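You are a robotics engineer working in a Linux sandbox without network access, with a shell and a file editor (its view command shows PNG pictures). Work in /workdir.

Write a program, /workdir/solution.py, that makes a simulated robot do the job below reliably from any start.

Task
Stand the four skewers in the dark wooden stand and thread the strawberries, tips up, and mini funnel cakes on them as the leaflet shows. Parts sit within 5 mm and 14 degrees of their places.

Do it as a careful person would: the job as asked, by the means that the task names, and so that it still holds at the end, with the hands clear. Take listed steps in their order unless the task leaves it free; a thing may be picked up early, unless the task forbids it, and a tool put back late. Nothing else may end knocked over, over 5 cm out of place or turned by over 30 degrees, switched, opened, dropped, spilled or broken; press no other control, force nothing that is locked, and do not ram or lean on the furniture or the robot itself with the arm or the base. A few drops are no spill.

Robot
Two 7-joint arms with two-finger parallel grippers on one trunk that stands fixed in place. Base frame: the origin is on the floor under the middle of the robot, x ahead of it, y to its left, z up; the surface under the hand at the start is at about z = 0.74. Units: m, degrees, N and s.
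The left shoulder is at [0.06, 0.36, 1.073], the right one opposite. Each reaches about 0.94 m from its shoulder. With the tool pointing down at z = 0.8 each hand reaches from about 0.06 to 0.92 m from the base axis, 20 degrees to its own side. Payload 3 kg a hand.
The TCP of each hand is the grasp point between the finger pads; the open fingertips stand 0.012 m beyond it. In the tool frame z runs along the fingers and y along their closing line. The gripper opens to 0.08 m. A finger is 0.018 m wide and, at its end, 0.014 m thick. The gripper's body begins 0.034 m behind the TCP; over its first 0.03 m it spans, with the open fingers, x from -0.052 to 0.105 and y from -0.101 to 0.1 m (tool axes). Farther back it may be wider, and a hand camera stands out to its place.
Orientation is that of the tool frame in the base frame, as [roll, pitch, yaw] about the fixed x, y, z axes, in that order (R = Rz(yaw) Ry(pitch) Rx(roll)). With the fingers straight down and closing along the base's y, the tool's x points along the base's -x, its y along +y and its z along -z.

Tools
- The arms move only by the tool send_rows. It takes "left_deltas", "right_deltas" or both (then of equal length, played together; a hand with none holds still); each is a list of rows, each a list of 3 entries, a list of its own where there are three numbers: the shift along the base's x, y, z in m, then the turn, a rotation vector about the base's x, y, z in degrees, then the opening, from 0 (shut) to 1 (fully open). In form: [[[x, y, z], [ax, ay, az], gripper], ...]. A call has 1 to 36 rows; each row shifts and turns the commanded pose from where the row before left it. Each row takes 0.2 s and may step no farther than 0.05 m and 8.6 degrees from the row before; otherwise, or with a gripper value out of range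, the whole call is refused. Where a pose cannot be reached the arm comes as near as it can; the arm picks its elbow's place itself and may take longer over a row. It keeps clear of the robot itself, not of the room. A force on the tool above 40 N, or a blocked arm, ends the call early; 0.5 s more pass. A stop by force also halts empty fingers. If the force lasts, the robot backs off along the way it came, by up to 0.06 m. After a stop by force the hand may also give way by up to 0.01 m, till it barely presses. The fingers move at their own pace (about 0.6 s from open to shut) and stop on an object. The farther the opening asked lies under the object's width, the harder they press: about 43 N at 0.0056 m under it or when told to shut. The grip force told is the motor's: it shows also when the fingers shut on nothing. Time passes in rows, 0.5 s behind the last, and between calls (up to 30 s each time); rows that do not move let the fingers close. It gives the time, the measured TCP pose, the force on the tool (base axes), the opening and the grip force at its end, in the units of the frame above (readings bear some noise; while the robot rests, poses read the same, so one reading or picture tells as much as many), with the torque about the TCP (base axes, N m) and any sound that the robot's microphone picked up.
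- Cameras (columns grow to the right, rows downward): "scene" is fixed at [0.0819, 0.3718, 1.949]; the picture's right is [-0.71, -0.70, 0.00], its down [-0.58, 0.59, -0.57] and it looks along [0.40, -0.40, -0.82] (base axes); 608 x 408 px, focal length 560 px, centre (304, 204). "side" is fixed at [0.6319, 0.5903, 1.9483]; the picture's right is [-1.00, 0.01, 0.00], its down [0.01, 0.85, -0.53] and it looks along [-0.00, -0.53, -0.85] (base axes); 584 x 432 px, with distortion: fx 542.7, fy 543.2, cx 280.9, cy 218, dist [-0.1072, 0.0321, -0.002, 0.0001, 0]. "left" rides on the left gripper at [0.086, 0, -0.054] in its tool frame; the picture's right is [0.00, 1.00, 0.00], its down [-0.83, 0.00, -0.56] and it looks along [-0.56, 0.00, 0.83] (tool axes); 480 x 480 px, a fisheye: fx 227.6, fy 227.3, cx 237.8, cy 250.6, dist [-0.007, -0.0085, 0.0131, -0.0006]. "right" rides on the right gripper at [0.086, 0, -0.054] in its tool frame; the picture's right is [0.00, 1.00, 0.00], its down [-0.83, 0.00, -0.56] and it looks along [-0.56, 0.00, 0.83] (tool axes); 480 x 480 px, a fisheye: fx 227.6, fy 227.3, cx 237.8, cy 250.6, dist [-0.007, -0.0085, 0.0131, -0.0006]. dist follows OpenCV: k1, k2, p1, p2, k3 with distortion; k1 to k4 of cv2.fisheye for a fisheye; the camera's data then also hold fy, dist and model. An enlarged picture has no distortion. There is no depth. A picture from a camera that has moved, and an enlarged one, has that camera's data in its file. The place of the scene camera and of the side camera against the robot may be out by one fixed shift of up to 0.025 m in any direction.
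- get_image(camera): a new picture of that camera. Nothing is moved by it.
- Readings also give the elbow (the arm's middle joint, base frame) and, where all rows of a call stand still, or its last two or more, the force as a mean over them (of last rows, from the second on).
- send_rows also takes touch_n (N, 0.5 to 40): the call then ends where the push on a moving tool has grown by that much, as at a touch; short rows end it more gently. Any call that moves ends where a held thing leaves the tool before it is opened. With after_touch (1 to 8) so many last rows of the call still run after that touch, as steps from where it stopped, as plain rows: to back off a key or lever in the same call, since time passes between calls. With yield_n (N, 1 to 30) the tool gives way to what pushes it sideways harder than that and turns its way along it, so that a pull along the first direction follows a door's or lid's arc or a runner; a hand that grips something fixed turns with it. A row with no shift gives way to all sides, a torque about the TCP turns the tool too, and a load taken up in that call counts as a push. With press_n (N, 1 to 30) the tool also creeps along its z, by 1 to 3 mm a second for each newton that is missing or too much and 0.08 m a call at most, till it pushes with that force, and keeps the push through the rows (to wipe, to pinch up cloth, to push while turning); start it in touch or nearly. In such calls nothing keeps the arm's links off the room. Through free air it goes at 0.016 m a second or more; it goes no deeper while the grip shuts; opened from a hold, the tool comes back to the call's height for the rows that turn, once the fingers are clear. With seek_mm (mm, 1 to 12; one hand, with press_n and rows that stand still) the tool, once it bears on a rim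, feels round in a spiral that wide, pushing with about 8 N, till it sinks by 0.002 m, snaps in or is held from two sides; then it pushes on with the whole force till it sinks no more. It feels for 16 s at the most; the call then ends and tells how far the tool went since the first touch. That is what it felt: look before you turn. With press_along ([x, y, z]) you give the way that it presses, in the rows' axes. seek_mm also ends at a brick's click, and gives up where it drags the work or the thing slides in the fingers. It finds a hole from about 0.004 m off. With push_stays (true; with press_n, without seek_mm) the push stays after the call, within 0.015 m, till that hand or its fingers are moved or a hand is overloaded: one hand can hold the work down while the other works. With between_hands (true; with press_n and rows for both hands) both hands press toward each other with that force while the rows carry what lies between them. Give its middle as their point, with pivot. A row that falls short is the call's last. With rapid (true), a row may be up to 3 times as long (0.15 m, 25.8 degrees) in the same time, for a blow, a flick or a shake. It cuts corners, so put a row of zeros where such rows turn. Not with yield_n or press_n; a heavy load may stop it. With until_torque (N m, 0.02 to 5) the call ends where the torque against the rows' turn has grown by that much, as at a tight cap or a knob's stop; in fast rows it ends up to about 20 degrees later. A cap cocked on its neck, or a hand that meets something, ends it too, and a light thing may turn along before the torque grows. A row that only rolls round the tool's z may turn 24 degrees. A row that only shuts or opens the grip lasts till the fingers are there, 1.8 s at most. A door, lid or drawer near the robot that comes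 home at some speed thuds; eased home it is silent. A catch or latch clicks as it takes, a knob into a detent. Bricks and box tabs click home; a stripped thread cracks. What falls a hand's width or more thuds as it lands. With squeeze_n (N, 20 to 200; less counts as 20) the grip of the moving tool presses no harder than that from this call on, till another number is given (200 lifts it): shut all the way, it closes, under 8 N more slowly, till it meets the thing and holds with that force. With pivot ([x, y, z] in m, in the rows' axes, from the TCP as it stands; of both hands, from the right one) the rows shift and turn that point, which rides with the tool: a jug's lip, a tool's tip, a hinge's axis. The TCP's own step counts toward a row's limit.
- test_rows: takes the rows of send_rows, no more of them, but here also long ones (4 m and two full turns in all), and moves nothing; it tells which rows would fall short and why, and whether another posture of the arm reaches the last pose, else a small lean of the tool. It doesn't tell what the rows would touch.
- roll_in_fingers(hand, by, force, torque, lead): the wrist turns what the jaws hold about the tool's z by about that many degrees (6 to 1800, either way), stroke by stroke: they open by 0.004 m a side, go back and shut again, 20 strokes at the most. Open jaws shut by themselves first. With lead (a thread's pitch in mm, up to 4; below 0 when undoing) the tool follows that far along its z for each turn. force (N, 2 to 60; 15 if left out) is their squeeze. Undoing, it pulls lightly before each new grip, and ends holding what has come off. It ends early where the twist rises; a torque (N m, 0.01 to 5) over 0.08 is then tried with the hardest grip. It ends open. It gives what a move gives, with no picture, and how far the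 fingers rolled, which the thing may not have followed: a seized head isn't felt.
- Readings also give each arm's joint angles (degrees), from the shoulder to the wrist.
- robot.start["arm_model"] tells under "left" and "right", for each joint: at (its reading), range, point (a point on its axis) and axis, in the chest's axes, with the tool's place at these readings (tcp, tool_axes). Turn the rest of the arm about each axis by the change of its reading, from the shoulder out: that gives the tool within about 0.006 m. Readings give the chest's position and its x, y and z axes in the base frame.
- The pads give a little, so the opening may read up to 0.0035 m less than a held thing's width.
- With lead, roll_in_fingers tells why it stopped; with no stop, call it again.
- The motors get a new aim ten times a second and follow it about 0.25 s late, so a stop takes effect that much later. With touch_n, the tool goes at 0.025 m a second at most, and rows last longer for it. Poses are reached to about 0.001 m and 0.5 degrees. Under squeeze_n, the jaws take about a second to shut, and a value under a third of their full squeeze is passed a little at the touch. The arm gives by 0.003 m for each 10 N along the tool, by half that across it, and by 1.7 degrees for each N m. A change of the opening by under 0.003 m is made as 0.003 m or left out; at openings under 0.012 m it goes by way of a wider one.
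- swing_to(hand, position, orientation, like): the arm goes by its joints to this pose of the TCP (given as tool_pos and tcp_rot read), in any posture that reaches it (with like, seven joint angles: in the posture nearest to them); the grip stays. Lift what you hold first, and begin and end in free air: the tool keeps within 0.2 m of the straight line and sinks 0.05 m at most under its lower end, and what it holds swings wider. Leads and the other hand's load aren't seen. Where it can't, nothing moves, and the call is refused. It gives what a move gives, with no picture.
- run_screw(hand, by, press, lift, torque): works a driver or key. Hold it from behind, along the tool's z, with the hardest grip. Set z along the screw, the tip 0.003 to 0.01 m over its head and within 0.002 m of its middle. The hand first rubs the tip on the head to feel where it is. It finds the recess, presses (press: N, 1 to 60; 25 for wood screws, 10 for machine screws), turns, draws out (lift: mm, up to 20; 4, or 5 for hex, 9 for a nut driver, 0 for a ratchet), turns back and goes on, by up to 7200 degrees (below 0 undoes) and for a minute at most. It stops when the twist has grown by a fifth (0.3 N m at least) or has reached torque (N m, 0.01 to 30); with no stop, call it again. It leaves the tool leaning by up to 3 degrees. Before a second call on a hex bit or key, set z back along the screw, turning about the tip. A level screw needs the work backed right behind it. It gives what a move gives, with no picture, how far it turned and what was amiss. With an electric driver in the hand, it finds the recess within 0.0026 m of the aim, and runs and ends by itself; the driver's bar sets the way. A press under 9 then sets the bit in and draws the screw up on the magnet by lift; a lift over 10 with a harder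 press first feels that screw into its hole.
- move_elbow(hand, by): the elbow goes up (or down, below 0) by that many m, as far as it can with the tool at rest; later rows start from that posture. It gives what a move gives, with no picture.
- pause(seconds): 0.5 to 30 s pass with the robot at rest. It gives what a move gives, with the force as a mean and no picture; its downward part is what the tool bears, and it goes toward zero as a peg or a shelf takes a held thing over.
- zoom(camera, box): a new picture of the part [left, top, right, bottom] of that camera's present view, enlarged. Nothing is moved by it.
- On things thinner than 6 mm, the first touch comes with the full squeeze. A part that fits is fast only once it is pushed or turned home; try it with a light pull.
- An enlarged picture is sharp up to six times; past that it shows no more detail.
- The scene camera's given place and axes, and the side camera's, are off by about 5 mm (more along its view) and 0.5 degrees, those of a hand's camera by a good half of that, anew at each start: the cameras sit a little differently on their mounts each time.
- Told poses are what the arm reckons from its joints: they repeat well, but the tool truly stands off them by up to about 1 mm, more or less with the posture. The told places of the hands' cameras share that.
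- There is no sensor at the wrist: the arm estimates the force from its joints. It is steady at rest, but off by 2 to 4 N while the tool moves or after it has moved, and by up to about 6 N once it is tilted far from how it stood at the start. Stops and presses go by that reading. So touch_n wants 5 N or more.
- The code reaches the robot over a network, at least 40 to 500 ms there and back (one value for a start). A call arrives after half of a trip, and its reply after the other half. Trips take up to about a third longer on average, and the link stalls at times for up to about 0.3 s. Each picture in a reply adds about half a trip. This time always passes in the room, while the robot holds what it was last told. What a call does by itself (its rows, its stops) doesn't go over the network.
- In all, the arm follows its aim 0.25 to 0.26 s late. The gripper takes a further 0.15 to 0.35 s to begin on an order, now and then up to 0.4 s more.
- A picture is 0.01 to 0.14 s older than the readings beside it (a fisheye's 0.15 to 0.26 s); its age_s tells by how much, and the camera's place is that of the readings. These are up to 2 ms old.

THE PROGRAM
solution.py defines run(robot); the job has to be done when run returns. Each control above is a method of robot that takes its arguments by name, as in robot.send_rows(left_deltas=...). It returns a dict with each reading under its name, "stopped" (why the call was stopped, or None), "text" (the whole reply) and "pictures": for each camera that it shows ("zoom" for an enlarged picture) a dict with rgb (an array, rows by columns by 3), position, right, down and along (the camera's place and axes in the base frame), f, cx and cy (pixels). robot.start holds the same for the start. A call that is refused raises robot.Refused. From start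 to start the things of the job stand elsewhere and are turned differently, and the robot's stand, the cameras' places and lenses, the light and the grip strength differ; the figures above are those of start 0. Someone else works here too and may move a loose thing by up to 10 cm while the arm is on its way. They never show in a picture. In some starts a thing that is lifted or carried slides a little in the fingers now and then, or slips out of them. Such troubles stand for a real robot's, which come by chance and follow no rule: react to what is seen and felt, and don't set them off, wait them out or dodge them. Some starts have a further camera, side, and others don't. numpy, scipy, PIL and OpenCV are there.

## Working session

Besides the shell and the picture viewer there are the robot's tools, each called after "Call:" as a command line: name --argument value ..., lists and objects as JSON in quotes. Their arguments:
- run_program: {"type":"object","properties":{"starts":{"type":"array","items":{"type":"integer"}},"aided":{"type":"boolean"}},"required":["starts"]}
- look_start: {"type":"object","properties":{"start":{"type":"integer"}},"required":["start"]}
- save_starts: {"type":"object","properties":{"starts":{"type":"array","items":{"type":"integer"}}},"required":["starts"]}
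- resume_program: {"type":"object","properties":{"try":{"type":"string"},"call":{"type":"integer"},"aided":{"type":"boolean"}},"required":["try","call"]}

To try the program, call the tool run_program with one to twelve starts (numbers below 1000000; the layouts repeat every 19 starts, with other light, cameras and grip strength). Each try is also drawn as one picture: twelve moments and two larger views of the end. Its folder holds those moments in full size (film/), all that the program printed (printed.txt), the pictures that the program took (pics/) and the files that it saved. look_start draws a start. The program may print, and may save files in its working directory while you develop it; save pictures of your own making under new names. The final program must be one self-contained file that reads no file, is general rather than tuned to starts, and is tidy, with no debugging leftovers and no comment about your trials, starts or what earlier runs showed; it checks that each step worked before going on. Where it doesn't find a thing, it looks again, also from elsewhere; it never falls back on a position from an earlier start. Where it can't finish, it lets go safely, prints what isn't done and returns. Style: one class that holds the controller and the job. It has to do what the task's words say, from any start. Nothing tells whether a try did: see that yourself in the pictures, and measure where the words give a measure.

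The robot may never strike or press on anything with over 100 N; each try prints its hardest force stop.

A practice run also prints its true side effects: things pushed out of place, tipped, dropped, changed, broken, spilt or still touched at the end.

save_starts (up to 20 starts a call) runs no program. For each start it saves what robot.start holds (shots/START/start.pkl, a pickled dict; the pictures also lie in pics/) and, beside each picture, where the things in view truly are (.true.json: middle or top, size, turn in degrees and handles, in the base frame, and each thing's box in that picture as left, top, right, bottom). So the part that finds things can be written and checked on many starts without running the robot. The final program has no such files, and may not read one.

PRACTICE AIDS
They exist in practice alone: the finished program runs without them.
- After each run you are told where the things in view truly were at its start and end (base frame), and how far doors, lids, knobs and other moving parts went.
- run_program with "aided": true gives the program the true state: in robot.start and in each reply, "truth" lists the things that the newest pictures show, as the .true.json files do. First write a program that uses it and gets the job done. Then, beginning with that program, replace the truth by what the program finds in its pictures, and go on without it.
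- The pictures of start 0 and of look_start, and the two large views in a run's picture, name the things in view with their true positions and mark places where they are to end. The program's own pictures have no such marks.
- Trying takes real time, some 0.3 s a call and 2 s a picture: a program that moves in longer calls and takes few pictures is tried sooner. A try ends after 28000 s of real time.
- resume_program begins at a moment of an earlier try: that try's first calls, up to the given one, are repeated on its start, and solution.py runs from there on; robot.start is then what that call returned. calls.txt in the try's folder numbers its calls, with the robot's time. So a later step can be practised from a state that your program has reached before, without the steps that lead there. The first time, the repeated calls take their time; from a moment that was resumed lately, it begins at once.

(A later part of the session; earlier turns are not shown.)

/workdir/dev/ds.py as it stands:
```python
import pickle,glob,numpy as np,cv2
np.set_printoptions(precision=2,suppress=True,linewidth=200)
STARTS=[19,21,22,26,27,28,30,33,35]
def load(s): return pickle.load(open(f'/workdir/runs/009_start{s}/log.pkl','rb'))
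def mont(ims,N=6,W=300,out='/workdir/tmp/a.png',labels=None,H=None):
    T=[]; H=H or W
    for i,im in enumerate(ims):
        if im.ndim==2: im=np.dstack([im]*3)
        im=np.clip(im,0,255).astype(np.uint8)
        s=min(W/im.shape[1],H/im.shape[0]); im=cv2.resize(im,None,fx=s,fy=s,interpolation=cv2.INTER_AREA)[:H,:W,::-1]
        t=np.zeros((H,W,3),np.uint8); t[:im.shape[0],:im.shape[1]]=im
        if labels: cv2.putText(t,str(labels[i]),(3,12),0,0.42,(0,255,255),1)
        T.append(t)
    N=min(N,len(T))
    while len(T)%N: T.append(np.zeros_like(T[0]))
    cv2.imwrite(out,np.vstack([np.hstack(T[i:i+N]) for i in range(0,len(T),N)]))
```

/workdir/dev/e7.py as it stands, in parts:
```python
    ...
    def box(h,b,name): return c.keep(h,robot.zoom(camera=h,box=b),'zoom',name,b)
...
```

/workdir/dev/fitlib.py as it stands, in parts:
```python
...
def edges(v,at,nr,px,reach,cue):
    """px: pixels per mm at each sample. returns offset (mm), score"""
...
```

View /workdir/tmp/a.png

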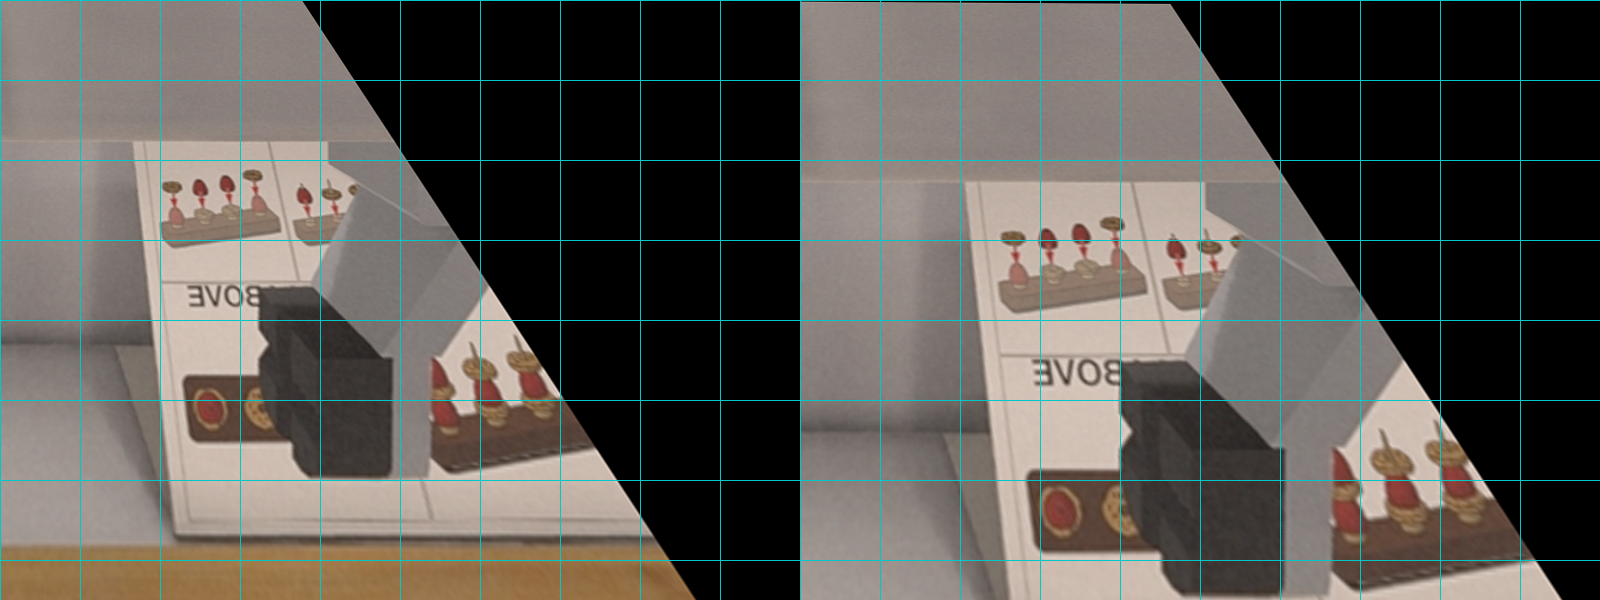

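```bash
cd /workdir; mkdir -p src; cat > src/a_head.py <<'E'
"""Stand four skewers in their stand and thread strawberries and funnel cakes on them.

Lengths are in metres and angles in degrees unless a name or comment says otherwise.
"""
from types import SimpleNamespace as Record

import cv2
import numpy as np
from scipy.ndimage import gaussian_filter1d, uniform_filter1d
from scipy.spatial.transform import Rotation

MM = 0.001
UP = np.array([0.0, 0.0, 1.0])

# The leaflet: what goes on the four skewers, lowest layer first.
LAYERS = (("berry", "cake", "cake", "berry"),
          ("cake", "berry", "berry", "cake"),
          ("berry", "cake", "cake", "berry"))

# Heights of the work place and sizes of the parts.
TABLE, BOARD, HOLDER, STAND = 0.740, 0.752, 0.776, 0.786
HOLE_PITCH = 0.075
FOOT, COLLAR_TOP = 0.024, 0.036
LENGTH = {"berry": 0.034, "cake": 0.016, "skewer": 0.132}
# Each part is made of convex bodies of revolution: (height, radius) in mm.
SHAPE = {
    "berry": [[(0, 16.3), (2, 17.3), (5, 18), (9, 18), (14, 17.3), (20, 15.6), (26, 13), (31, 10.3), (34, 8.5)]],
    "cake": [[(0, 21), (2, 24), (5, 25.5), (8, 25.5), (12, 23.5), (16, 18)]],
    "skewer": [[(36, 3), (120, 3), (132, 1.2)], [(24, 13.5), (36, 13.5)]],
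    "hole": [[(0, 3.2)]],
}

# The hand camera's nominal mount and the middle of an open finger pad, in the tool frame.
MOUNT_AT = np.array([0.0862, 0.0, -0.0545])
MOUNT_AXES = np.array([[0, 1, 0], [-0.82688, 0, -0.56237], [-0.56237, 0, 0.82688]]).T
PAD_MIDDLE = np.array([-0.0016, 0.046, 0.0035])

# The grid of the maps seen from above.
CELL = 0.002
GRID = np.dstack(np.meshgrid(np.arange(0.34, 0.96, CELL), np.arange(-0.8, 0.68, CELL), indexing="ij"))


def unit(v):
    v = np.asarray(v, float)
    return v / (np.linalg.norm(v, axis=-1, keepdims=True) + 1e-12)


def turn(vector):
    return Rotation.from_rotvec(vector, degrees=True).as_matrix()


def angle(a, b):
    return np.degrees(np.arccos(np.clip(unit(a) @ unit(b), -1, 1)))


def frame(axis):
    """Axes whose third is the given one."""
    x = unit(np.cross([0, 1, 0] if abs(axis[1]) < 0.9 else UP, axis))
    return np.array([x, np.cross(axis, x), axis]).T


def lathe(profile, n=40):
    a = np.linspace(0, 2 * np.pi, n, endpoint=False)
    return np.vstack([np.c_[r * np.cos(a), r * np.sin(a), np.full(n, h)] for h, r in profile]) * MM


def part(kind, at, axis=UP, girth=1.0):
    """A part with the middle of its lower end at `at`; girth scales its radius."""
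    return Record(kind=kind, at=np.array(at, float), axis=unit(axis), girth=girth, match=0.0)


def along(thing, height):
    return thing.at + thing.axis * height


def middle(thing):
    return along(thing, LENGTH.get(thing.kind, 0) / 2)


def bodies(thing, shape=None):
    scale = [thing.girth, thing.girth, 1]
    return [thing.at + lathe(p) * scale @ frame(thing.axis).T for p in shape or SHAPE[thing.kind]]


def finger(width, side):
    """Corners of a finger's tip and of its shank, in the tool frame."""
    def slab(rows):
        return np.array([[x, side * (width / 2 + y), z] for x in (-0.01, 0.01) for y, z in rows])
    return [slab([(0, 0.012), (0.015, 0.012), (0, -0.006), (0.015, -0.006)]),
            slab([(0.006, -0.005), (0.015, -0.005), (0.0, -0.034), (0.04, -0.034)])]


def project(view, points):
    d = (points - view.at) @ view.axes
    return d[..., :2] / np.maximum(d[..., 2:], 1e-3) * view.f + view.centre


def rays(view, pixels):
    d = (np.asarray(pixels) - view.centre) / view.f
    return np.concatenate([d, np.ones(d.shape[:-1] + (1,))], axis=-1) @ view.axes.T


def sample(image, pixels, outside=0):
    p = np.asarray(pixels, np.float32)
    return cv2.remap(image, p[..., 0], p[..., 1], cv2.INTER_LINEAR, borderValue=(outside,) * 4)


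def blur(image, sigma):
    return cv2.GaussianBlur(image.astype(np.float32), (0, 0), sigma)


def disc(radius):
    n = int(round(radius))
    return cv2.getStructuringElement(cv2.MORPH_ELLIPSE, (2 * n + 1, 2 * n + 1))


def hide(mask, view, points, margin=0):
    """Clear what a convex body covers in a view's mask."""
    hull = cv2.convexHull(np.clip(project(view, points), -5000, 5000).round().astype(np.int32))
    cv2.fillConvexPoly(mask, hull, 0)
    if margin:
        cv2.polylines(mask, [hull], True, 0, 2 * margin)


def make_view(picture, shift, offset, white, width):
    """A hand camera's enlarged picture: brightness, redness, yellowness, true place and free pixels."""
    log = np.log(blur(picture["rgb"], 0.7) + 5)
    image = np.dstack([np.log(np.exp(log).mean(2)), -np.diff(log, axis=2) - white]).astype(np.float32)
    axes = Rotation.from_matrix(np.array([picture["right"], picture["down"], picture["along"]]).T).as_matrix()
    tool = axes @ MOUNT_AXES.T
    told = np.array(picture["position"]) - shift
    view = Record(image=image, rgb=picture["rgb"], at=told + tool @ offset, axes=axes, f=picture["f"],
                  centre=np.array([picture["cx"], picture["cy"]]) - 0.5, tcp=told - tool @ MOUNT_AT, tool=tool,
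                  free=np.ones(image.shape[:2], np.uint8))
    palm = np.array([[x, y, z] for x in (-0.03, 0.022) for y in (-0.1, 0.1) for z in (-0.034, -0.06)])
    for body in finger(width, 1) + finger(width, -1) + [palm]:
        hide(view.free, view, view.tcp + body @ tool.T, 2 + int(view.f / 150))
    return view


def outline(view, points, count):
    """Evenly spaced points of a convex body's outline: in space, in the picture, and their normals there."""
    pixels = project(view, points)
    i = cv2.convexHull(pixels.astype(np.float32), returnPoints=False)[:, 0]
    j = np.roll(i, -1)
    side = pixels[j] - pixels[i]
    length = np.linalg.norm(side, axis=1)
    start = np.r_[0, np.cumsum(length)]
    wanted = (np.arange(count) + 0.5) / count * start[-1]
    k = np.searchsorted(start, wanted) - 1
    space = points[i[k]] + ((wanted - start[k]) / length[k])[:, None] * (points[j[k]] - points[i[k]])
    at = project(view, space)
    normal = unit(side[k][:, ::-1] * [1, -1])
    normal *= np.sign(((at - pixels[i].mean(0)) * normal).sum(1))[:, None]
    return space, at, normal


def find_edges(view, at, normal, scale, reach, kind):
    """How far outside the given outline points (mm) the part's edge lies, and how clear it is (0 to 1)."""
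    step, pad = 0.15, 16
    n = int(reach / step) + pad
    s = np.arange(-n, n + 1) * step
    across = normal[:, ::-1] * [1, -1]
    spread = (-1.5, -0.75, 0, 0.75, 1.5) if kind == "skewer" else (-0.4, 0, 0.4)
    line = np.mean([sample(view.image, at[:, None] + (normal[:, None] * s[:, None] + across[:, None] * d)
                           * scale[:, None, None]) for d in spread], axis=0)
    sigma = max(1.0, 0.7 / (scale.mean() * step))
    fall = -gaussian_filter1d(line, sigma, axis=1, order=1) * sigma * 2.5

    def beyond(values):
        return np.roll(uniform_filter1d(values, 10, axis=1), -9, axis=1)

    if kind == "hole":
        clear = -fall[..., 0] / 0.3
    elif kind == "berry":
        clear = fall[..., 1] * np.clip((1.0 - beyond(line[..., 1])) / 0.4, 0.1, 1) / 0.3
    elif kind == "cake":
        size = np.linalg.norm(fall, axis=2)
        warm = np.clip(np.roll(beyond(line[..., 2]), 18, axis=1) / 0.3, 0, 1)
        clear = np.minimum(size, 0.25) * np.clip(1 - beyond(size) / (size + 1e-3), 0, 1) * warm / 0.12
    else:
        clear = np.linalg.norm(fall, axis=2) / 0.06
    clear, s = np.maximum(clear[:, pad:-pad], 0), s[pad:-pad]
    liked = np.sqrt(clear) * np.exp(-0.5 * (s / reach) ** 2)
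    liked[:, 1:-1] *= (clear[:, 1:-1] >= clear[:, 2:]) & (clear[:, 1:-1] >= clear[:, :-2])
    k, row = liked[:, 1:-1].argmax(1) + 1, np.arange(len(at))
    a, b, c = clear[row, k - 1], clear[row, k], clear[row, k + 1]
    offset = s[k] + step * np.clip(0.5 * (a - c) / np.minimum(a - 2 * b + c, -1e-9), -0.5, 0.5)
    return offset, np.minimum(b, 1) * (liked[row, k] > 0)


def fit(guess, views, reaches=(5, 3, 2, 1.5, 1), shift=10.0, lean=30.0, girth=0.02, shape=None, pivot=None):
    """Fit a part's outlines to the edges in the views.

    shift (mm, one value or one a base axis), lean (about the point `pivot` up its axis) and girth tell how
    far the guess may be out. The result's match is the share of the outline that lies on edges.
    """
    kind = guess.kind
    pivot = LENGTH.get(kind, 0) / 2 if pivot is None else pivot
    noise = {"cake": 0.7, "berry": 0.5}.get(kind, 0.2)
    prior = np.r_[np.ones(3) / shift, 1 / lean, 1 / lean, 1 / girth] ** 2
    thing, moved = part(kind, guess.at, guess.axis, guess.girth), np.zeros(6)
    for reach in reaches:
        centre, tilts = along(thing, pivot), frame(thing.axis)[:, :2]
        solids, rows, offsets, clear = bodies(thing, shape), [], [], []
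        for view in views:
            for k, solid in enumerate(solids):
                free = view.free.copy()
                for other in solids[:k]:
                    hide(free, view, other, 3)
                space, at, normal = outline(view, solid, 24 if kind == "hole" else 60)
                seen = sample(free, at[None])[0] > 0
                if seen.any():
                    space, at, normal = space[seen], at[seen], normal[seen]
                    scale = view.f / ((space - view.at) @ view.axes[:, 2]) * MM
                    offset, weight = find_edges(view, at, normal, scale, reach, kind)
                    out = np.c_[normal, -((at - view.centre) * normal).sum(1) / view.f] @ view.axes.T
                    arm = (space - centre) / MM
                    radial = arm - np.outer(arm @ thing.axis, thing.axis)
                    rows.append(np.c_[out, np.radians(np.cross(arm, out) @ tilts), (radial * out).sum(1)])
                    offsets.append(offset)
                    clear.append(weight)
        if not rows:
            return thing
        rows, offsets, clear = np.vstack(rows), np.concatenate(offsets), np.concatenate(clear)
        change = np.zeros(6)
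        for slack in np.geomspace(max(reach, noise), max(reach / 4, noise), 5):
            weight = 0.15 * clear / (1 + ((offsets - rows @ change) / slack) ** 2) ** 2 / noise ** 2
            change = np.linalg.solve(rows.T * weight @ rows + np.diag(prior), rows.T * weight @ offsets - prior * moved)
        moved += change
        axis = turn(tilts @ change[3:5]) @ thing.axis
        thing = part(kind, centre + change[:3] * MM - axis * pivot, axis, thing.girth * (1 + change[5]))
        thing.match = np.mean(clear * np.exp(-0.5 * ((offsets - rows @ change) / (1.3 * noise)) ** 2))
    return thing
E
cat > dev/hx.py <<'E'
import sys; sys.path.insert(0,'/workdir/dev')
from ds import *
import time
for _f in sorted(glob.glob('/workdir/src/[ab]_*.py')): exec(compile(open(_f).read(),_f,'exec'))
CAL=pickle.load(open('/workdir/tmp/cal.pkl','rb'))
class DS:
    def __init__(d,s):
        d.L=load(s); d.s=s; d.c={}
        for h in ('right','left'):
            mk=lambda p,w=0:make_view(p,np.zeros(3),np.zeros(3),w,0.08)
            ps=[p for p in d.L if p['name'].startswith('sur_'+h)]; V=[mk(p) for p in ps]
            c=np.vstack([v.image[::4,::4,1:].reshape(-1,2) for v in V]); w=np.median(c[c[:,1]<np.median(c[:,1])],0)
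            sh=np.mean([v.tcp-p['tool'][h][0] for v,p in zip(V,ps)],0)
            off=camera_offset([mk(p) for p in d.L if p['name'].startswith('fin_'+h)])
            d.c[h]=(sh,off,w)
        d.T=d.L[0]['all']
    def view(d,p): v=make_view(p,*d.c[p['hand']],p['width'][p['hand']]); v.hand=p['hand']; return v
    def views(d,pre): return [d.view(p) for p in d.L if p['name'].startswith(pre)]
def draw(v,things,shape=None):
    im=(255*(v.rgb/255.)**0.8).astype(np.uint8); im[v.free==0]//=2
    for t in things:
        for P in bodies(t,shape):
            cv2.polylines(im,[(cv2.convexHull(project(v,P).astype(np.float32))*16).astype(np.int32)],True,(0,255,255),1,cv2.LINE_AA,4)
    return im[::-1,::-1]
E
cat > src/b_find.py <<'E'


def camera_offset(views):
    """Where a hand camera truly sits against its nominal mount, from the open pads; None if they aren't clear."""
    view, grey = views[0], blur(np.max([v.rgb.max(2) for v in views], axis=0), 0.8)
    sights = []
    for side in (-1, 1):
        u, v = project(view, view.tcp + view.tool @ (PAD_MIDDLE * [1, side, 1])).astype(int)
        left, top = max(u - 60, 0), max(v - 65, 0)
        crop = grey[top:v + 65, left:u + 60]
        dark, light = np.percentile(crop, [8, 40])
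        mask = cv2.morphologyEx(np.uint8(crop < 0.6 * dark + 0.4 * light), cv2.MORPH_OPEN, np.ones((5, 5)))
        count, _, stats, centres = cv2.connectedComponentsWithStats(mask)
        if count < 2:
            return None
        k = 1 + stats[1:, cv2.CC_STAT_AREA].argmax()
        sights.append(rays(view, centres[k] + [left, top]) @ view.tool)
    depth = 2 * PAD_MIDDLE[1] / (sights[1][1] - sights[0][1])
    offset = PAD_MIDDLE * [1, 0, 1] - depth * np.mean(sights, axis=0) - MOUNT_AT
    level = depth * np.linalg.norm((sights[1] - sights[0])[[0, 2]])
    return offset if level < 0.0015 and np.linalg.norm(offset) < 0.016 else None
E
cat > dev/t1.py <<'E'
from hx import *
kind=sys.argv[1]; ims=[]; lab=[]; E=[]; rng=np.random.default_rng(0)
for s in STARTS:
    d=DS(s)
    if kind=='cal':
        for h in d.c: print(s,h,d.c[h][1]*1000-CAL[s,h][:3])
        continue
    for k,t in enumerate(d.T):
        if kind not in t['name']: continue
        V=d.views(f"{t['name'][-4:]}{k}_"); c=np.array(t['centre']); L=LENGTH[kind]; t0=time.time()
        c0=c+rng.normal(size=3)*0.002
        axes=[UP]+[turn([0,0,a])@turn([0,b,0])@UP for b in ((30,105) if kind=='berry' else (20,)) for a in range(0,360,60)]
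        f=max((fit(part(kind,c0-a*L/2,a),V,(6,4,3,2)) for a in axes),key=lambda f:f.match)
        f=fit(f,V,(2,1.5,1.5))
        e=(middle(f)-c)*1000; E.append(np.r_[s,e,angle(f.axis,UP),t['tilt'],f.girth,f.match,time.time()-t0])
        ims.append(draw(V[k%3],[f])); lab.append(f'{s}/{k} {angle(f.axis,UP):.0f} {t["tilt"]} m{f.match:.2f}')
if E:
    E=np.array(E)
    for s in STARTS: e=E[E[:,0]==s]; print(s,e[:,1:4].mean(0),e[:,1:4].std(0),'tilt',(e[:,4]-e[:,5]).round(),'g',e[:,6].mean().round(3),e[:,6].std().round(3),'m',e[:,7].min().round(2),e[:,8].mean().round(2))
    o=np.argsort(E[:,7])[:18]; mont([ims[i] for i in o],6,300,labels=[lab[i] for i in o])
E
cd dev; python3 t1.py cal; python3 t1.py berry
```

```text
19 right [-0.49  0.66 -0.96]
19 left [ 0.06 -0.23 -0.3 ]
21 right [-0.01  1.21 -0.4 ]
21 left [1.04 0.76 0.38]
22 right [ 0.28 -0.38 -0.66]
22 left [0.68 1.15 0.28]
26 right [-0.83  1.09  0.45]
26 left [ 0.97 -0.33  0.56]
27 right [-0.79  0.13 -0.46]
27 left [2.12 2.15 0.77]
28 right [0.03 0.01 0.6 ]
28 left [-1.62 -0.85 -3.05]
30 right [ 0.05  0.29 -0.45]
30 left [1.   0.5  1.22]
33 right [-0.05  0.32 -0.3 ]
33 left [0.15 0.22 0.23]
35 right [-0.01  0.33 -0.11]
35 left [-0.41  0.99 -1.04]
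19 [1.08 0.76 0.59] [0.64 0.37 0.44] tilt [-0.  3.  5.  3.  2.  4.] g 0.992 0.009 m 0.42 0.24
21 [0.74 0.51 0.4 ] [0.79 0.32 0.36] tilt [0. 6. 3. 3. 2. 4.] g 0.99 0.007 m 0.43 0.24
22 [ 0.54 -0.21  0.18] [0.17 0.27 0.3 ] tilt [3. 4. 3. 5. 6. 2.] g 1.002 0.004 m 0.44 0.23
26 [-0.88  0.62  0.56] [0.51 0.56 0.59] tilt [2. 6. 3. 1. 3. 2.] g 1.0 0.011 m 0.45 0.22
27 [0.03 0.61 0.68] [0.37 0.15 0.53] tilt [5. 3. 4. 4. 3. 4.] g 0.999 0.004 m 0.45 0.23
28 [-0.01 -0.04 -0.12] [0.29 0.47 0.56] tilt [2. 3. 4. 2. 2. 2.] g 0.99 0.014 m 0.45 0.22
30 [-0.18 -0.22  0.39] [0.44 0.46 0.56] tilt [ 1. -2.  3.  5.  1.  3.] g 0.993 0.008 m 0.44 0.21
33 [ 0.08 -0.08  0.66] [0.33 0.28 0.78] tilt [0. 4. 5. 2. 4. 5.] g 0.996 0.004 m 0.44 0.2
35 [ 0.71 -0.59  0.44] [0.52 0.25 0.35] tilt [1. 2. 2. 3. 6. 1.] g 0.996 0.009 m 0.41 0.21
```

View /workdir/tmp/a.png

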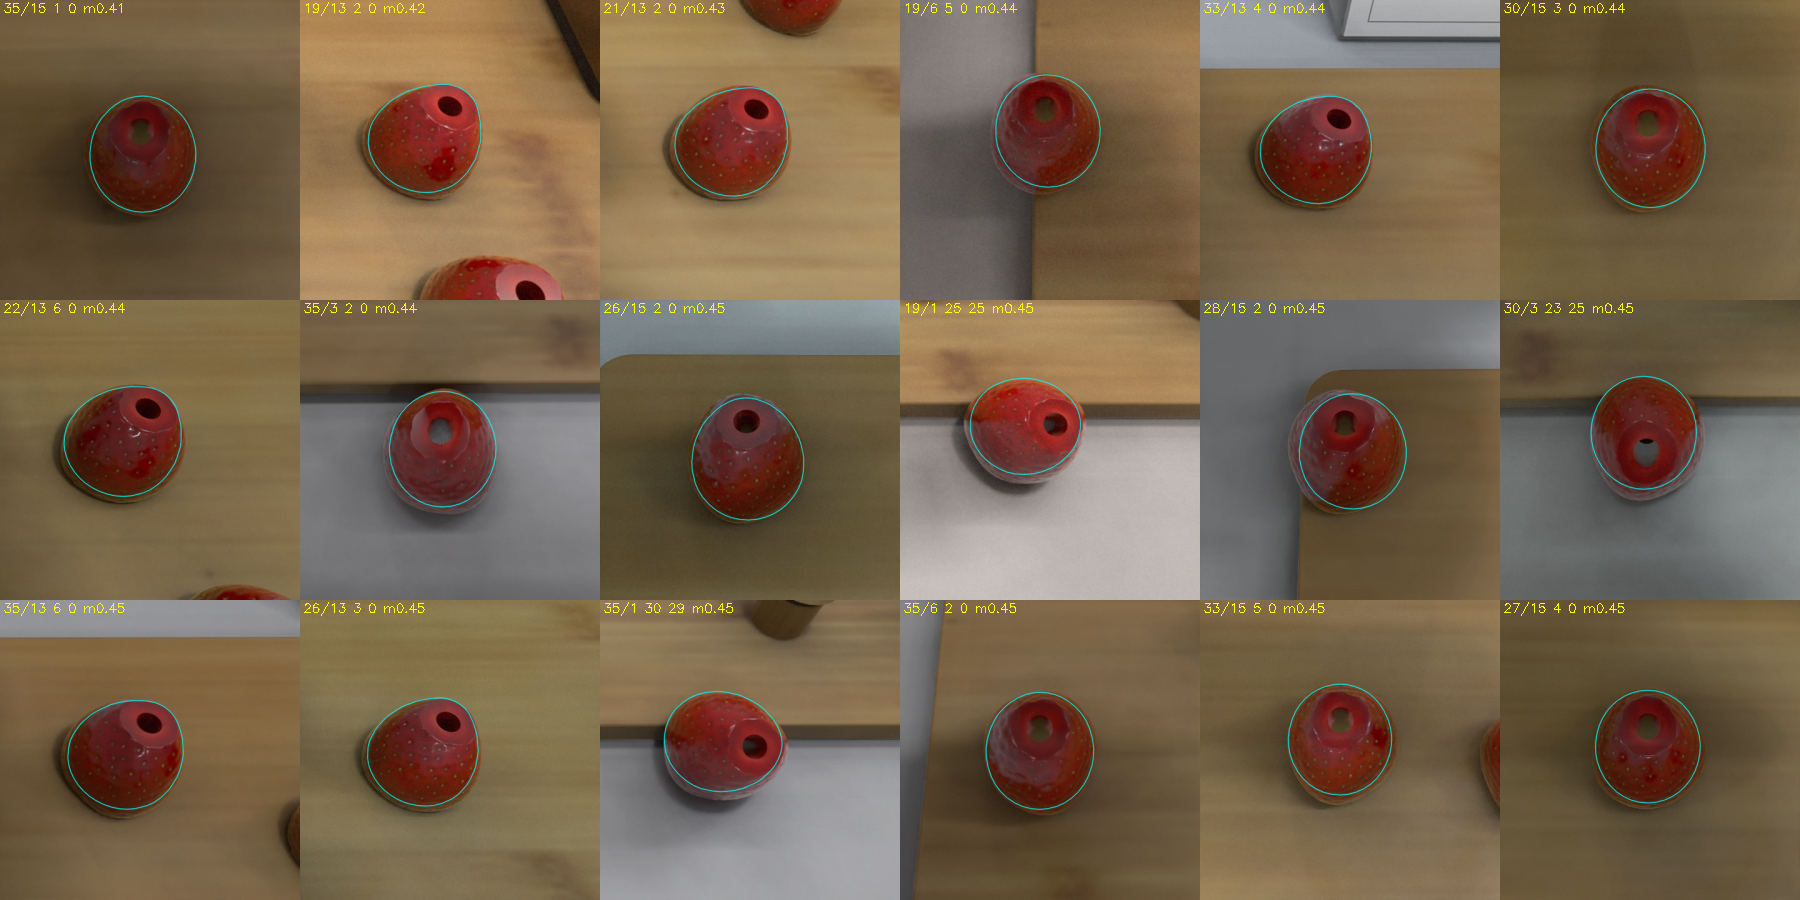

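```bash
cd /workdir; python3 - <<'E'
import re
p='src/a_head.py'; s=open(p).read()
s=s.replace('''    sigma = max(1.0, 0.7 / (scale.mean() * step))
''','''    line[..., 1] = np.minimum(line[..., 1], 0.85)
    sigma = max(1.0, 0.7 / (scale.mean() * step))
''')
s=s.replace("np.clip((1.0 - beyond(line[..., 1])) / 0.4, 0.1, 1) / 0.3","np.clip((0.85 - beyond(line[..., 1])) / 0.3, 0.1, 1) / 0.15")
open(p,'w').write(s)
E
cat > dev/t2.py <<'E'
from hx import *
kind=sys.argv[1]; D=[]
for s in STARTS:
    d=DS(s)
    for k,t in enumerate(d.T):
        if kind not in t['name'] or k%2==0 and kind=='cake' and False: continue
        V=d.views(f"{t['name'][-4:]}{k}_"); c=np.array(t['centre']); L=LENGTH[kind]
        for v in V: v.rgb=None
        axes=[UP] if t['tilt']<2 else [turn([0,0,a])@turn([0,t['tilt'],0])@UP for a in range(0,360,45)]
        f=max((fit(part(kind,c-a*L/2,a),V,(4,3,2),shift=1,lean=0.3 if t['tilt']<2 else 20,girth=1e-4) for a in axes),key=lambda f:f.match)
        D.append([f,V,t,c])
H=np.array([h for h,r in SHAPE[kind][0]],float); Rr=np.array([r for h,r in SHAPE[kind][0]],float)
for it in range(5):
    A=[];B=[];W=[]
    for q in D:
        f,V,t,c=q; f=q[0]=fit(part(kind,c-f.axis*L/2,f.axis if t['tilt']>2 else UP),V,(3,2),shift=np.array([1,1,0.1]),lean=0.1 if t['tilt']<2 else 5,girth=1e-4)
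        for v in V:
            sp,at,n=outline(v,bodies(f)[0],60); sc=v.f/((sp-v.at)@v.axes[:,2])*MM; o,w=find_edges(v,at,n,sc,2,kind)
            out=np.c_[n,-((at-v.centre)*n).sum(1)/v.f]@v.axes.T; h=(sp-f.at)@f.axis/MM; rad=unit(sp-f.at-np.outer(h*MM,f.axis))
            A.append(np.array([np.interp(h,H,e) for e in np.eye(len(H))]).T*(rad*out).sum(1)[:,None]); B.append(o); W.append(w/(1+(o/1.0)**2))
    A,B,W=np.vstack(A),np.concatenate(B),np.concatenate(W)
    dr=np.linalg.solve(A.T*W@A+np.eye(len(H))*3,A.T*W@B); Rr+=dr; SHAPE[kind]=[list(zip(H,Rr))]
    print(Rr,(A*W[:,None]).sum(0).round(),np.mean([q[0].match for q in D]),np.median(abs(B)))
E
cd dev; python3 t2.py berry; python3 t2.py cake
```

```text
[16.35 17.2  18.01 18.1  17.41 15.76 13.16 10.46  8.54] [ 675.  659. 1411.  833.  907.  841.  440.  271.  592.] 0.6477268681172662 0.4194369322141388
[16.34 17.13 18.   18.18 17.49 15.89 13.24 10.54  8.55] [ 827.  477. 1339.  936.  880.  918.  447.  342.  534.] 0.6583759011406082 0.40573820246529324
[16.32 17.09 17.97 18.24 17.55 15.99 13.29 10.57  8.57] [ 918.  346. 1301. 1021.  849.  980.  448.  350.  528.] 0.663976320700821 0.3947369761765003
[16.31 17.06 17.95 18.27 17.59 16.05 13.32 10.58  8.59] [ 952.  288. 1230. 1114.  821. 1032.  451.  345.  528.] 0.6669660347130245 0.38977807495262184
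[16.3  17.04 17.94 18.29 17.61 16.1  13.34 10.59  8.6 ] [ 983.  251. 1146. 1204.  802. 1068.  450.  343.  529.] 0.6694866915911342 0.38705387040282224
[21.   23.86 25.33 25.45 23.78 18.1 ] [   0.  696. 2028. 2254.  945.   19.] 0.6609383096926469 0.6272004586496123
[20.87 23.76 25.21 25.39 24.01 18.24] [   4.  737. 1855. 2249. 1208.   18.] 0.6750099503887186 0.6151994787156582
[20.73 23.67 25.12 25.31 24.22 18.39] [   4.  749. 1763. 1979. 1651.   14.] 0.6855836441769183 0.591218876093626
[20.6  23.59 25.04 25.25 24.35 18.55] [   4.  749. 1726. 1697. 2050.   15.] 0.6947338601495986 0.5767603477998956
[20.55 23.52 24.98 25.19 24.46 18.73] [   2.  751. 1674. 1565. 2285.   17.] 0.7005942045984688 0.564189936057169
```

```bash
cd /workdir; python3 - <<'E'
import re
p='src/a_head.py'; s=open(p).read()
s=s.replace("[[(0, 16.3), (2, 17.3), (5, 18), (9, 18), (14, 17.3), (20, 15.6), (26, 13), (31, 10.3), (34, 8.5)]]","[[(0, 16.3), (5, 18), (9, 18.3), (14, 17.6), (20, 16.1), (26, 13.4), (34, 8.7)]]")
s=s.replace("[[(0, 21), (2, 24), (5, 25.5), (8, 25.5), (12, 23.5), (16, 18)]]","[[(0, 20.5), (2, 23.5), (5, 25), (8, 25.2), (12, 24.6), (16, 19)]]")
open(p,'w').write(s)
E
cd dev; python3 t1.py berry; python3 t1.py cake
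```

```text
19 [1.32 0.8  0.27] [0.72 0.22 0.27] tilt [-2.  4.  3.  3.  4.  3.] g 0.994 0.016 m 0.65 0.25
21 [0.75 0.48 0.14] [0.8  0.34 0.3 ] tilt [1. 4. 1. 4. 2. 2.] g 0.993 0.018 m 0.68 0.26
22 [ 0.42 -0.19  0.04] [0.32 0.1  0.33] tilt [2. 1. 3. 2. 3. 2.] g 1.003 0.006 m 0.66 0.24
26 [-1.06  0.79  0.7 ] [0.46 0.53 0.55] tilt [2. 4. 3. 0. 4. 4.] g 1.005 0.014 m 0.67 0.24
27 [-0.    0.56  0.28] [0.24 0.09 0.28] tilt [4. 3. 3. 3. 1. 4.] g 1.004 0.009 m 0.71 0.23
28 [-0.07 -0.07 -0.18] [0.22 0.47 0.55] tilt [1. 3. 4. 2. 1. 1.] g 0.99 0.022 m 0.62 0.22
30 [-0.19 -0.17  0.19] [0.53 0.35 0.55] tilt [ 0. -2.  2.  3.  2.  2.] g 1.003 0.015 m 0.69 0.22
33 [ 0.09 -0.09  0.27] [0.19 0.32 0.57] tilt [-0.  0.  2.  4.  4.  2.] g 1.005 0.005 m 0.7 0.23
35 [ 0.87 -0.46  0.18] [0.83 0.37 0.2 ] tilt [-3.  0.  1.  2.  3.  2.] g 0.999 0.016 m 0.68 0.23
19 [ 0.76 -0.52  1.12] [0.3  0.22 0.28] tilt [6. 4. 4. 2. 2. 3.] g 0.998 0.002 m 0.74 0.15
21 [-0.3  -0.19  0.24] [0.27 0.21 0.39] tilt [ 6.  3. -3.  5.  3. -2.] g 0.999 0.003 m 0.68 0.14
22 [-0.29  1.95 -0.03] [0.32 0.33 0.63] tilt [ 6. 10.  5.  3.  7.  2.] g 0.998 0.007 m 0.72 0.14
26 [ 0.13  0.48 -0.29] [0.19 0.29 0.21] tilt [ 4.  1. -3.  4.  4.  6.] g 0.995 0.005 m 0.73 0.14
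27 [-0.26  0.59 -0.48] [0.48 0.15 0.77] tilt [ 6.  7. -2.  6.  2.  6.] g 0.999 0.006 m 0.65 0.14
28 [ 0.22 -0.19  0.16] [0.28 0.38 0.32] tilt [-2. -1.  5.  4. -0.  4.] g 0.999 0.004 m 0.71 0.15
30 [-0.41  1.5   0.6 ] [0.35 0.46 0.52] tilt [-1.  5.  4.  4.  5.  0.] g 0.994 0.004 m 0.64 0.15
33 [0.97 0.45 1.2 ] [0.22 0.23 0.3 ] tilt [2. 1. 3. 2. 2. 2.] g 0.994 0.005 m 0.72 0.15
35 [ 0.87 -0.85 -0.08] [0.41 0.3  0.57] tilt [-2.  5.  3.  3.  1.  5.] g 0.996 0.005 m 0.73 0.16
```

View /workdir/tmp/a.png

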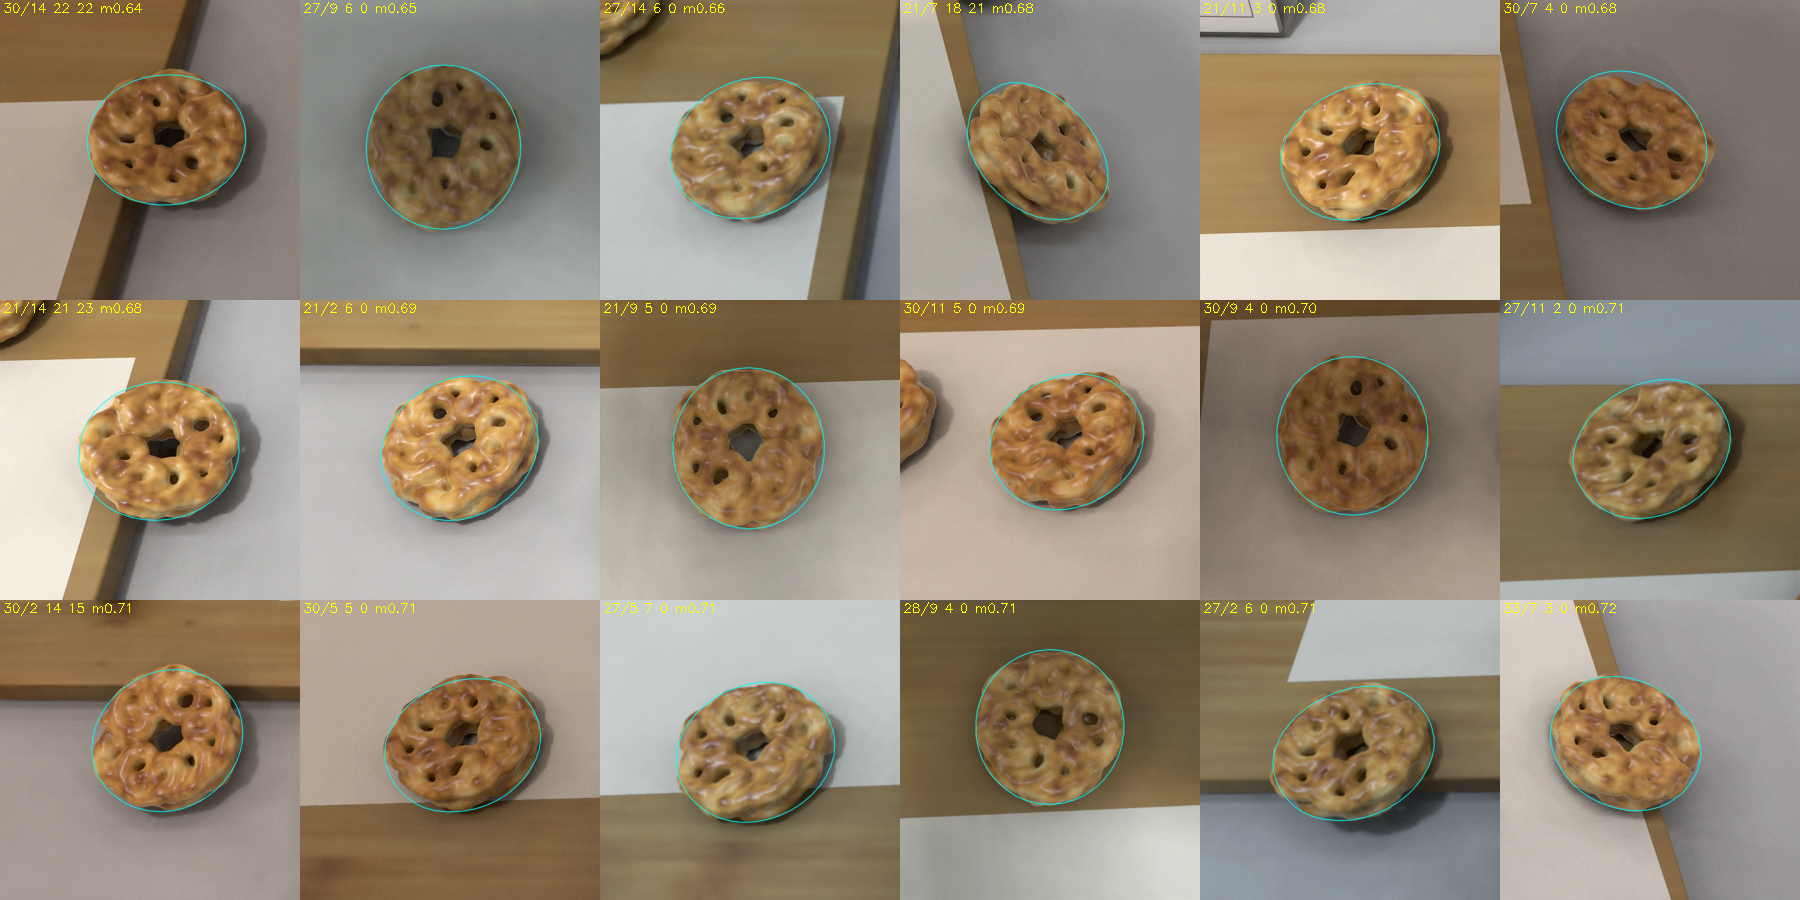

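```bash
cd /workdir; cat >> src/b_find.py <<'E'


def overhead(views, z, grid=GRID):
    """Brightness, redness, yellowness and roughness on a level plane, mostly from the steepest view of each cell."""
    points = np.dstack([grid, np.full(grid.shape[:2], z)])
    total, weights = 0, 1e-9
    for view in views:
        pixels = project(view, points)
        bright = view.image[..., 0]
        size = 0.002 * view.f / (view.at[2] - z)
        rough = np.abs(blur(bright, 0.3 * size) - blur(bright, 1.3 * size))
        weight = sample(view.free, pixels) * unit(view.at - points)[..., 2] ** 16
        total = total + sample(blur(np.dstack([view.image, rough]), 0.3 * size), pixels) * weight[..., None]
        weights = weights + weight
    return (total / weights[..., None]).astype(np.float32)


def ring_mean(image, inner, outer):
    """The mean of a map over a ring round each cell."""
    n = int(outer / CELL) + 1
    radius = np.hypot(*np.mgrid[-n:n + 1, -n:n + 1]) * CELL
    kernel = np.clip((outer - radius) / CELL + 0.5, 0, 1) * np.clip((radius - inner) / CELL + 0.5, 0, 1)
    return cv2.filter2D(image.astype(np.float32), -1, kernel / kernel.sum())


def peaks(score, least, apart):
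    """The places of a map's peaks, best first."""
    score, found = score.copy(), []
    while score.max() > least and len(found) < 16:
        place = GRID[np.unravel_index(score.argmax(), score.shape)]
        found.append((place, score.max()))
        score[np.linalg.norm(GRID - place, axis=2) < apart] = 0
    return found


def likeness(kind, views):
    """A map of how much each place looks like the middle of a berry, a cake or a standing skewer's collar."""
    if kind == "skewer":
        top = overhead(views, HOLDER + COLLAR_TOP - FOOT)
        pale = top[..., 0] - 1.5 * top[..., 2]
        score = ring_mean(pale, 0.006, 0.012) - ring_mean(pale, 0.015, 0.02)
        wood = ring_mean((top[..., 2] > 0.25) & (top[..., 1] < 0.6), 0, 0.024) > 0.9
        return score * wood
    top = overhead(views, BOARD + (0.012 if kind == "berry" else 0.009))
    red, yellow, rough = top[..., 1], top[..., 2], top[..., 3]
    if kind == "berry":
        cloth = (red > 0.25) & (red < 1.2) & (yellow < 0.25)
        return ring_mean(np.clip((red - 0.6) / 0.6, 0, 1), 0, 0.018) - ring_mean(cloth, 0.026, 0.036)
    crust = np.clip((cv2.dilate(rough, disc(1)) - 0.015) / 0.03, 0, 1) * (yellow > 0.4) * (red < 0.8)
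    return ring_mean(crust, 0.007, 0.023) - 0.5 * ring_mean(crust, 0.03, 0.036)


def find_board(views):
    """The board's middle, its half sizes and its axes (depth, length); None if it isn't seen."""
    wood = np.uint8(overhead(views, BOARD)[..., 2] > 0.3)
    count, labels, stats, _ = cv2.connectedComponentsWithStats(cv2.morphologyEx(wood, cv2.MORPH_OPEN, disc(1)))
    if count < 2 or stats[1:, cv2.CC_STAT_AREA].max() * CELL ** 2 < 0.08:
        return None
    cells = GRID[labels == 1 + stats[1:, cv2.CC_STAT_AREA].argmax()]
    ways = [turn([0, 0, yaw])[:2, :2] for yaw in np.arange(-20, 20, 0.25)]
    axes = min(ways, key=lambda w: np.ptp(np.percentile(cells[::5] @ w[:, 0], [1.5, 98.5])))
    local, limits = cells @ axes, np.zeros((2, 2))
    for k in (0, 1):
        strips = np.round(local[:, 1 - k] / 0.01)
        ends = np.array([[local[strips == s, k].min(), local[strips == s, k].max()] for s in np.unique(strips)])
        for side in (0, 1):
            votes = (np.abs(ends[:, side, None] - ends[:, side]) < 0.003) & (np.abs(ends[:, side] - np.percentile(
                ends[:, side], 85 if side else 15)) < 0.035)
            limits[k, side] = np.median(ends[votes[votes.sum(1).argmax()], side])
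    return Record(middle=axes @ limits.mean(1), half=np.diff(limits)[:, 0] / 2 + CELL / 2, axes=axes)


def outside(box, points):
    """How far points lie outside a box seen from above; below zero inside it."""
    return (np.abs((points[..., :2] - box.middle) @ box.axes) - box.half).max(-1)


def find_holes(views, board):
    """Four dark spots in a row on dark wood, from the robot's left to its right; None if there are none."""
    top = overhead(views, STAND)
    dark = (ring_mean(top[..., 0], 0.005, 0.009) - ring_mean(top[..., 0], 0, 0.0025)) * (outside(board, GRID) < 0)
    dark = cv2.dilate(np.clip(dark, 0, 0.3) * (ring_mean(top[..., 2] < 0.4, 0, 0.02) > 0.8), disc(1))
    best, holes = 0.08, None
    for yaw in np.arange(-15, 15.1, 1.0):
        steps = np.outer([1.5, 0.5, -0.5, -1.5], turn([0, 0, yaw])[:2, 1]) * HOLE_PITCH
        shifted = np.sort([np.roll(dark, -np.round(s / CELL).astype(int), (0, 1)) for s in steps], axis=0)
        score = blur(0.6 * shifted[0] + 0.4 * shifted.mean(0), 0.7)
        if score.max() > best:
            best, holes = score.max(), GRID[np.unravel_index(score.argmax(), score.shape)] + steps
    return None if holes is None else np.c_[holes, np.full(4, STAND)]
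E
cat > dev/t3.py <<'E'
from hx import *
ims=[]
for s in STARTS:
    d=DS(s); V=d.views('sur_'); t0=time.time(); b=find_board(V); H=find_holes(V,b)
    sk=np.mean([t['centre'] for t in d.T if 'skewer' in t['name']],0)
    print(s,'board',(b.middle-sk[:2])*1000,b.half*1000,np.degrees(b.axes[1,0]).round(1),'holes',(H.mean(0)-sk)*1000,(H[0]-H[3])[0].round(4))
    for kind in ('berry','cake','skewer'):
        T=np.array([t['centre'][:2] for t in d.T if kind in t['name']]); sc=likeness(kind,V)
        sc*=((GRID-b.middle)@b.axes[:,0]<b.half[0]+0.02)
        P=peaks(sc,0.03,0.035)[:len(T)+3]
        print('   ',kind,' '.join('%.2f(%d)'%(v,np.linalg.norm(T-p,axis=1).min()*1000) for p,v in P))
        if s in (19,22,33): ims.append(sc[::-1,::-1]*(250 if kind!='skewer' else 600))
    print('   t',round(time.time()-t0,1))
mont(ims,3,640,H=270)
E
cd dev; python3 t3.py
```

```text
19 board [109.5   1. ] [160.5 430. ] 0.0 holes [142.   0. -32.] 0.0
    berry 0.90(3) 0.88(3) 0.82(2) 0.82(3) 0.80(4) 0.72(5) 0.16(32) 0.04(32)
    cake 0.99(0) 0.98(1) 0.95(1) 0.91(1) 0.87(2) 0.73(4) 0.72(122) 0.70(271) 0.70(223)
    skewer 0.42(0) 0.40(1) 0.39(296) 0.39(1) 0.37(1) 0.36(66) 0.35(66)
   t 1.8
21 board [110.   1.] [159. 430.] 0.0 holes [140.   0. -32.] 0.0
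    berry 0.90(2) 0.87(1) 0.81(1) 0.74(2) 0.70(5) 0.51(3) 0.05(37) 0.04(33) 0.03(34)
    cake 0.99(0) 0.95(2) 0.94(4) 0.91(6) 0.89(1) 0.74(12) 0.62(140) 0.60(262) 0.57(110)
    skewer 0.48(1) 0.45(2) 0.43(1) 0.40(1) 0.33(73) 0.31(70) 0.30(71)
   t 1.9
22 board [107.89 -24.21] [158.98 453.09] -0.2 holes [138.   0. -32.] 0.0
    berry 0.90(0) 0.86(0) 0.85(1) 0.84(0) 0.71(0) 0.62(2)
    cake 0.98(2) 0.98(2) 0.95(6) 0.82(2) 0.74(13) 0.72(17) 0.61(265) 0.59(102) 0.56(357)
    skewer 0.47(2) 0.46(1) 0.41(2) 0.39(2) 0.34(71) 0.31(68) 0.31(70)
   t 1.8
26 board [109.09   0.95] [160.12 430.04] 0.2 holes [138.   0. -32.] 0.0
    berry 0.91(1) 0.88(1) 0.79(1) 0.74(0) 0.65(3) 0.46(2) 0.09(35) 0.06(35)
    cake 0.99(1) 0.98(0) 0.98(0) 0.91(1) 0.85(2) 0.73(7) 0.73(139) 0.71(173) 0.70(277)
    skewer 0.39(2) 0.38(2) 0.36(2) 0.36(2) 0.31(64) 0.30(65) 0.30(65)
   t 1.8
27 board [108.   3.] [159. 428.] 0.0 holes [138.   2. -32.] 0.0
    berry 0.94(1) 0.89(2) 0.89(2) 0.81(1) 0.76(2) 0.45(1) 0.12(34)
    cake 0.97(2) 0.93(5) 0.92(3) 0.89(4) 0.87(6) 0.76(7) 0.61(376) 0.60(164) 0.59(247)
    skewer 0.41(2) 0.41(2) 0.39(2) 0.39(3) 0.30(75) 0.26(68) 0.25(68)
   t 1.7
28 board [110.   0.] [159. 429.] 0.0 holes [140.   0. -32.] 0.0
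    berry 0.93(0) 0.90(1) 0.87(0) 0.75(1) 0.75(4) 0.38(0) 0.06(32)
    cake 0.97(2) 0.93(2) 0.89(1) 0.86(5) 0.73(17) 0.73(8) 0.64(277) 0.58(166) 0.56(20)
    skewer 0.48(0) 0.48(1) 0.43(1) 0.41(0) 0.34(71) 0.29(286) 0.29(70)
   t 1.7
30 board [108.88   1.07] [159.03 427.94] -0.2 holes [138.   2. -32.] 0.0
    berry 0.93(0) 0.92(1) 0.90(0) 0.81(1) 0.76(3) 0.59(2) 0.04(34) 0.04(35) 0.03(34)
    cake 0.99(1) 0.99(3) 0.94(2) 0.93(9) 0.93(3) 0.90(9) 0.63(108) 0.62(279) 0.62(243)
    skewer 0.47(1) 0.46(1) 0.44(3) 0.40(3) 0.30(72) 0.28(69) 0.26(68)
   t 1.7
33 board [110.01  -0.17] [159.83 429.18] 0.5 holes [140.   0. -32.] 0.0
    berry 0.89(1) 0.86(1) 0.77(1) 0.69(0) 0.60(2) 0.51(2) 0.06(35) 0.04(34)
    cake 0.98(2) 0.98(1) 0.93(2) 0.92(7) 0.88(7) 0.74(10) 0.56(28) 0.49(333) 0.49(252)
    skewer 0.44(1) 0.43(1) 0.40(1) 0.39(1) 0.32(70) 0.32(75) 0.31(73)
   t 1.7
35 board [110.  -1.] [159. 430.] 0.0 holes [140.   0. -32.] 0.0
    berry 0.92(0) 0.90(2) 0.87(5) 0.87(2) 0.75(1) 0.54(2) 0.06(35) 0.05(35) 0.04(36)
    cake 0.98(1) 0.96(4) 0.96(1) 0.91(1) 0.91(2) 0.76(10) 0.57(345) 0.55(115) 0.53(29)
    skewer 0.45(0) 0.44(0) 0.39(0) 0.39(2) 0.33(73) 0.32(70) 0.31(69)
   t 1.8
```

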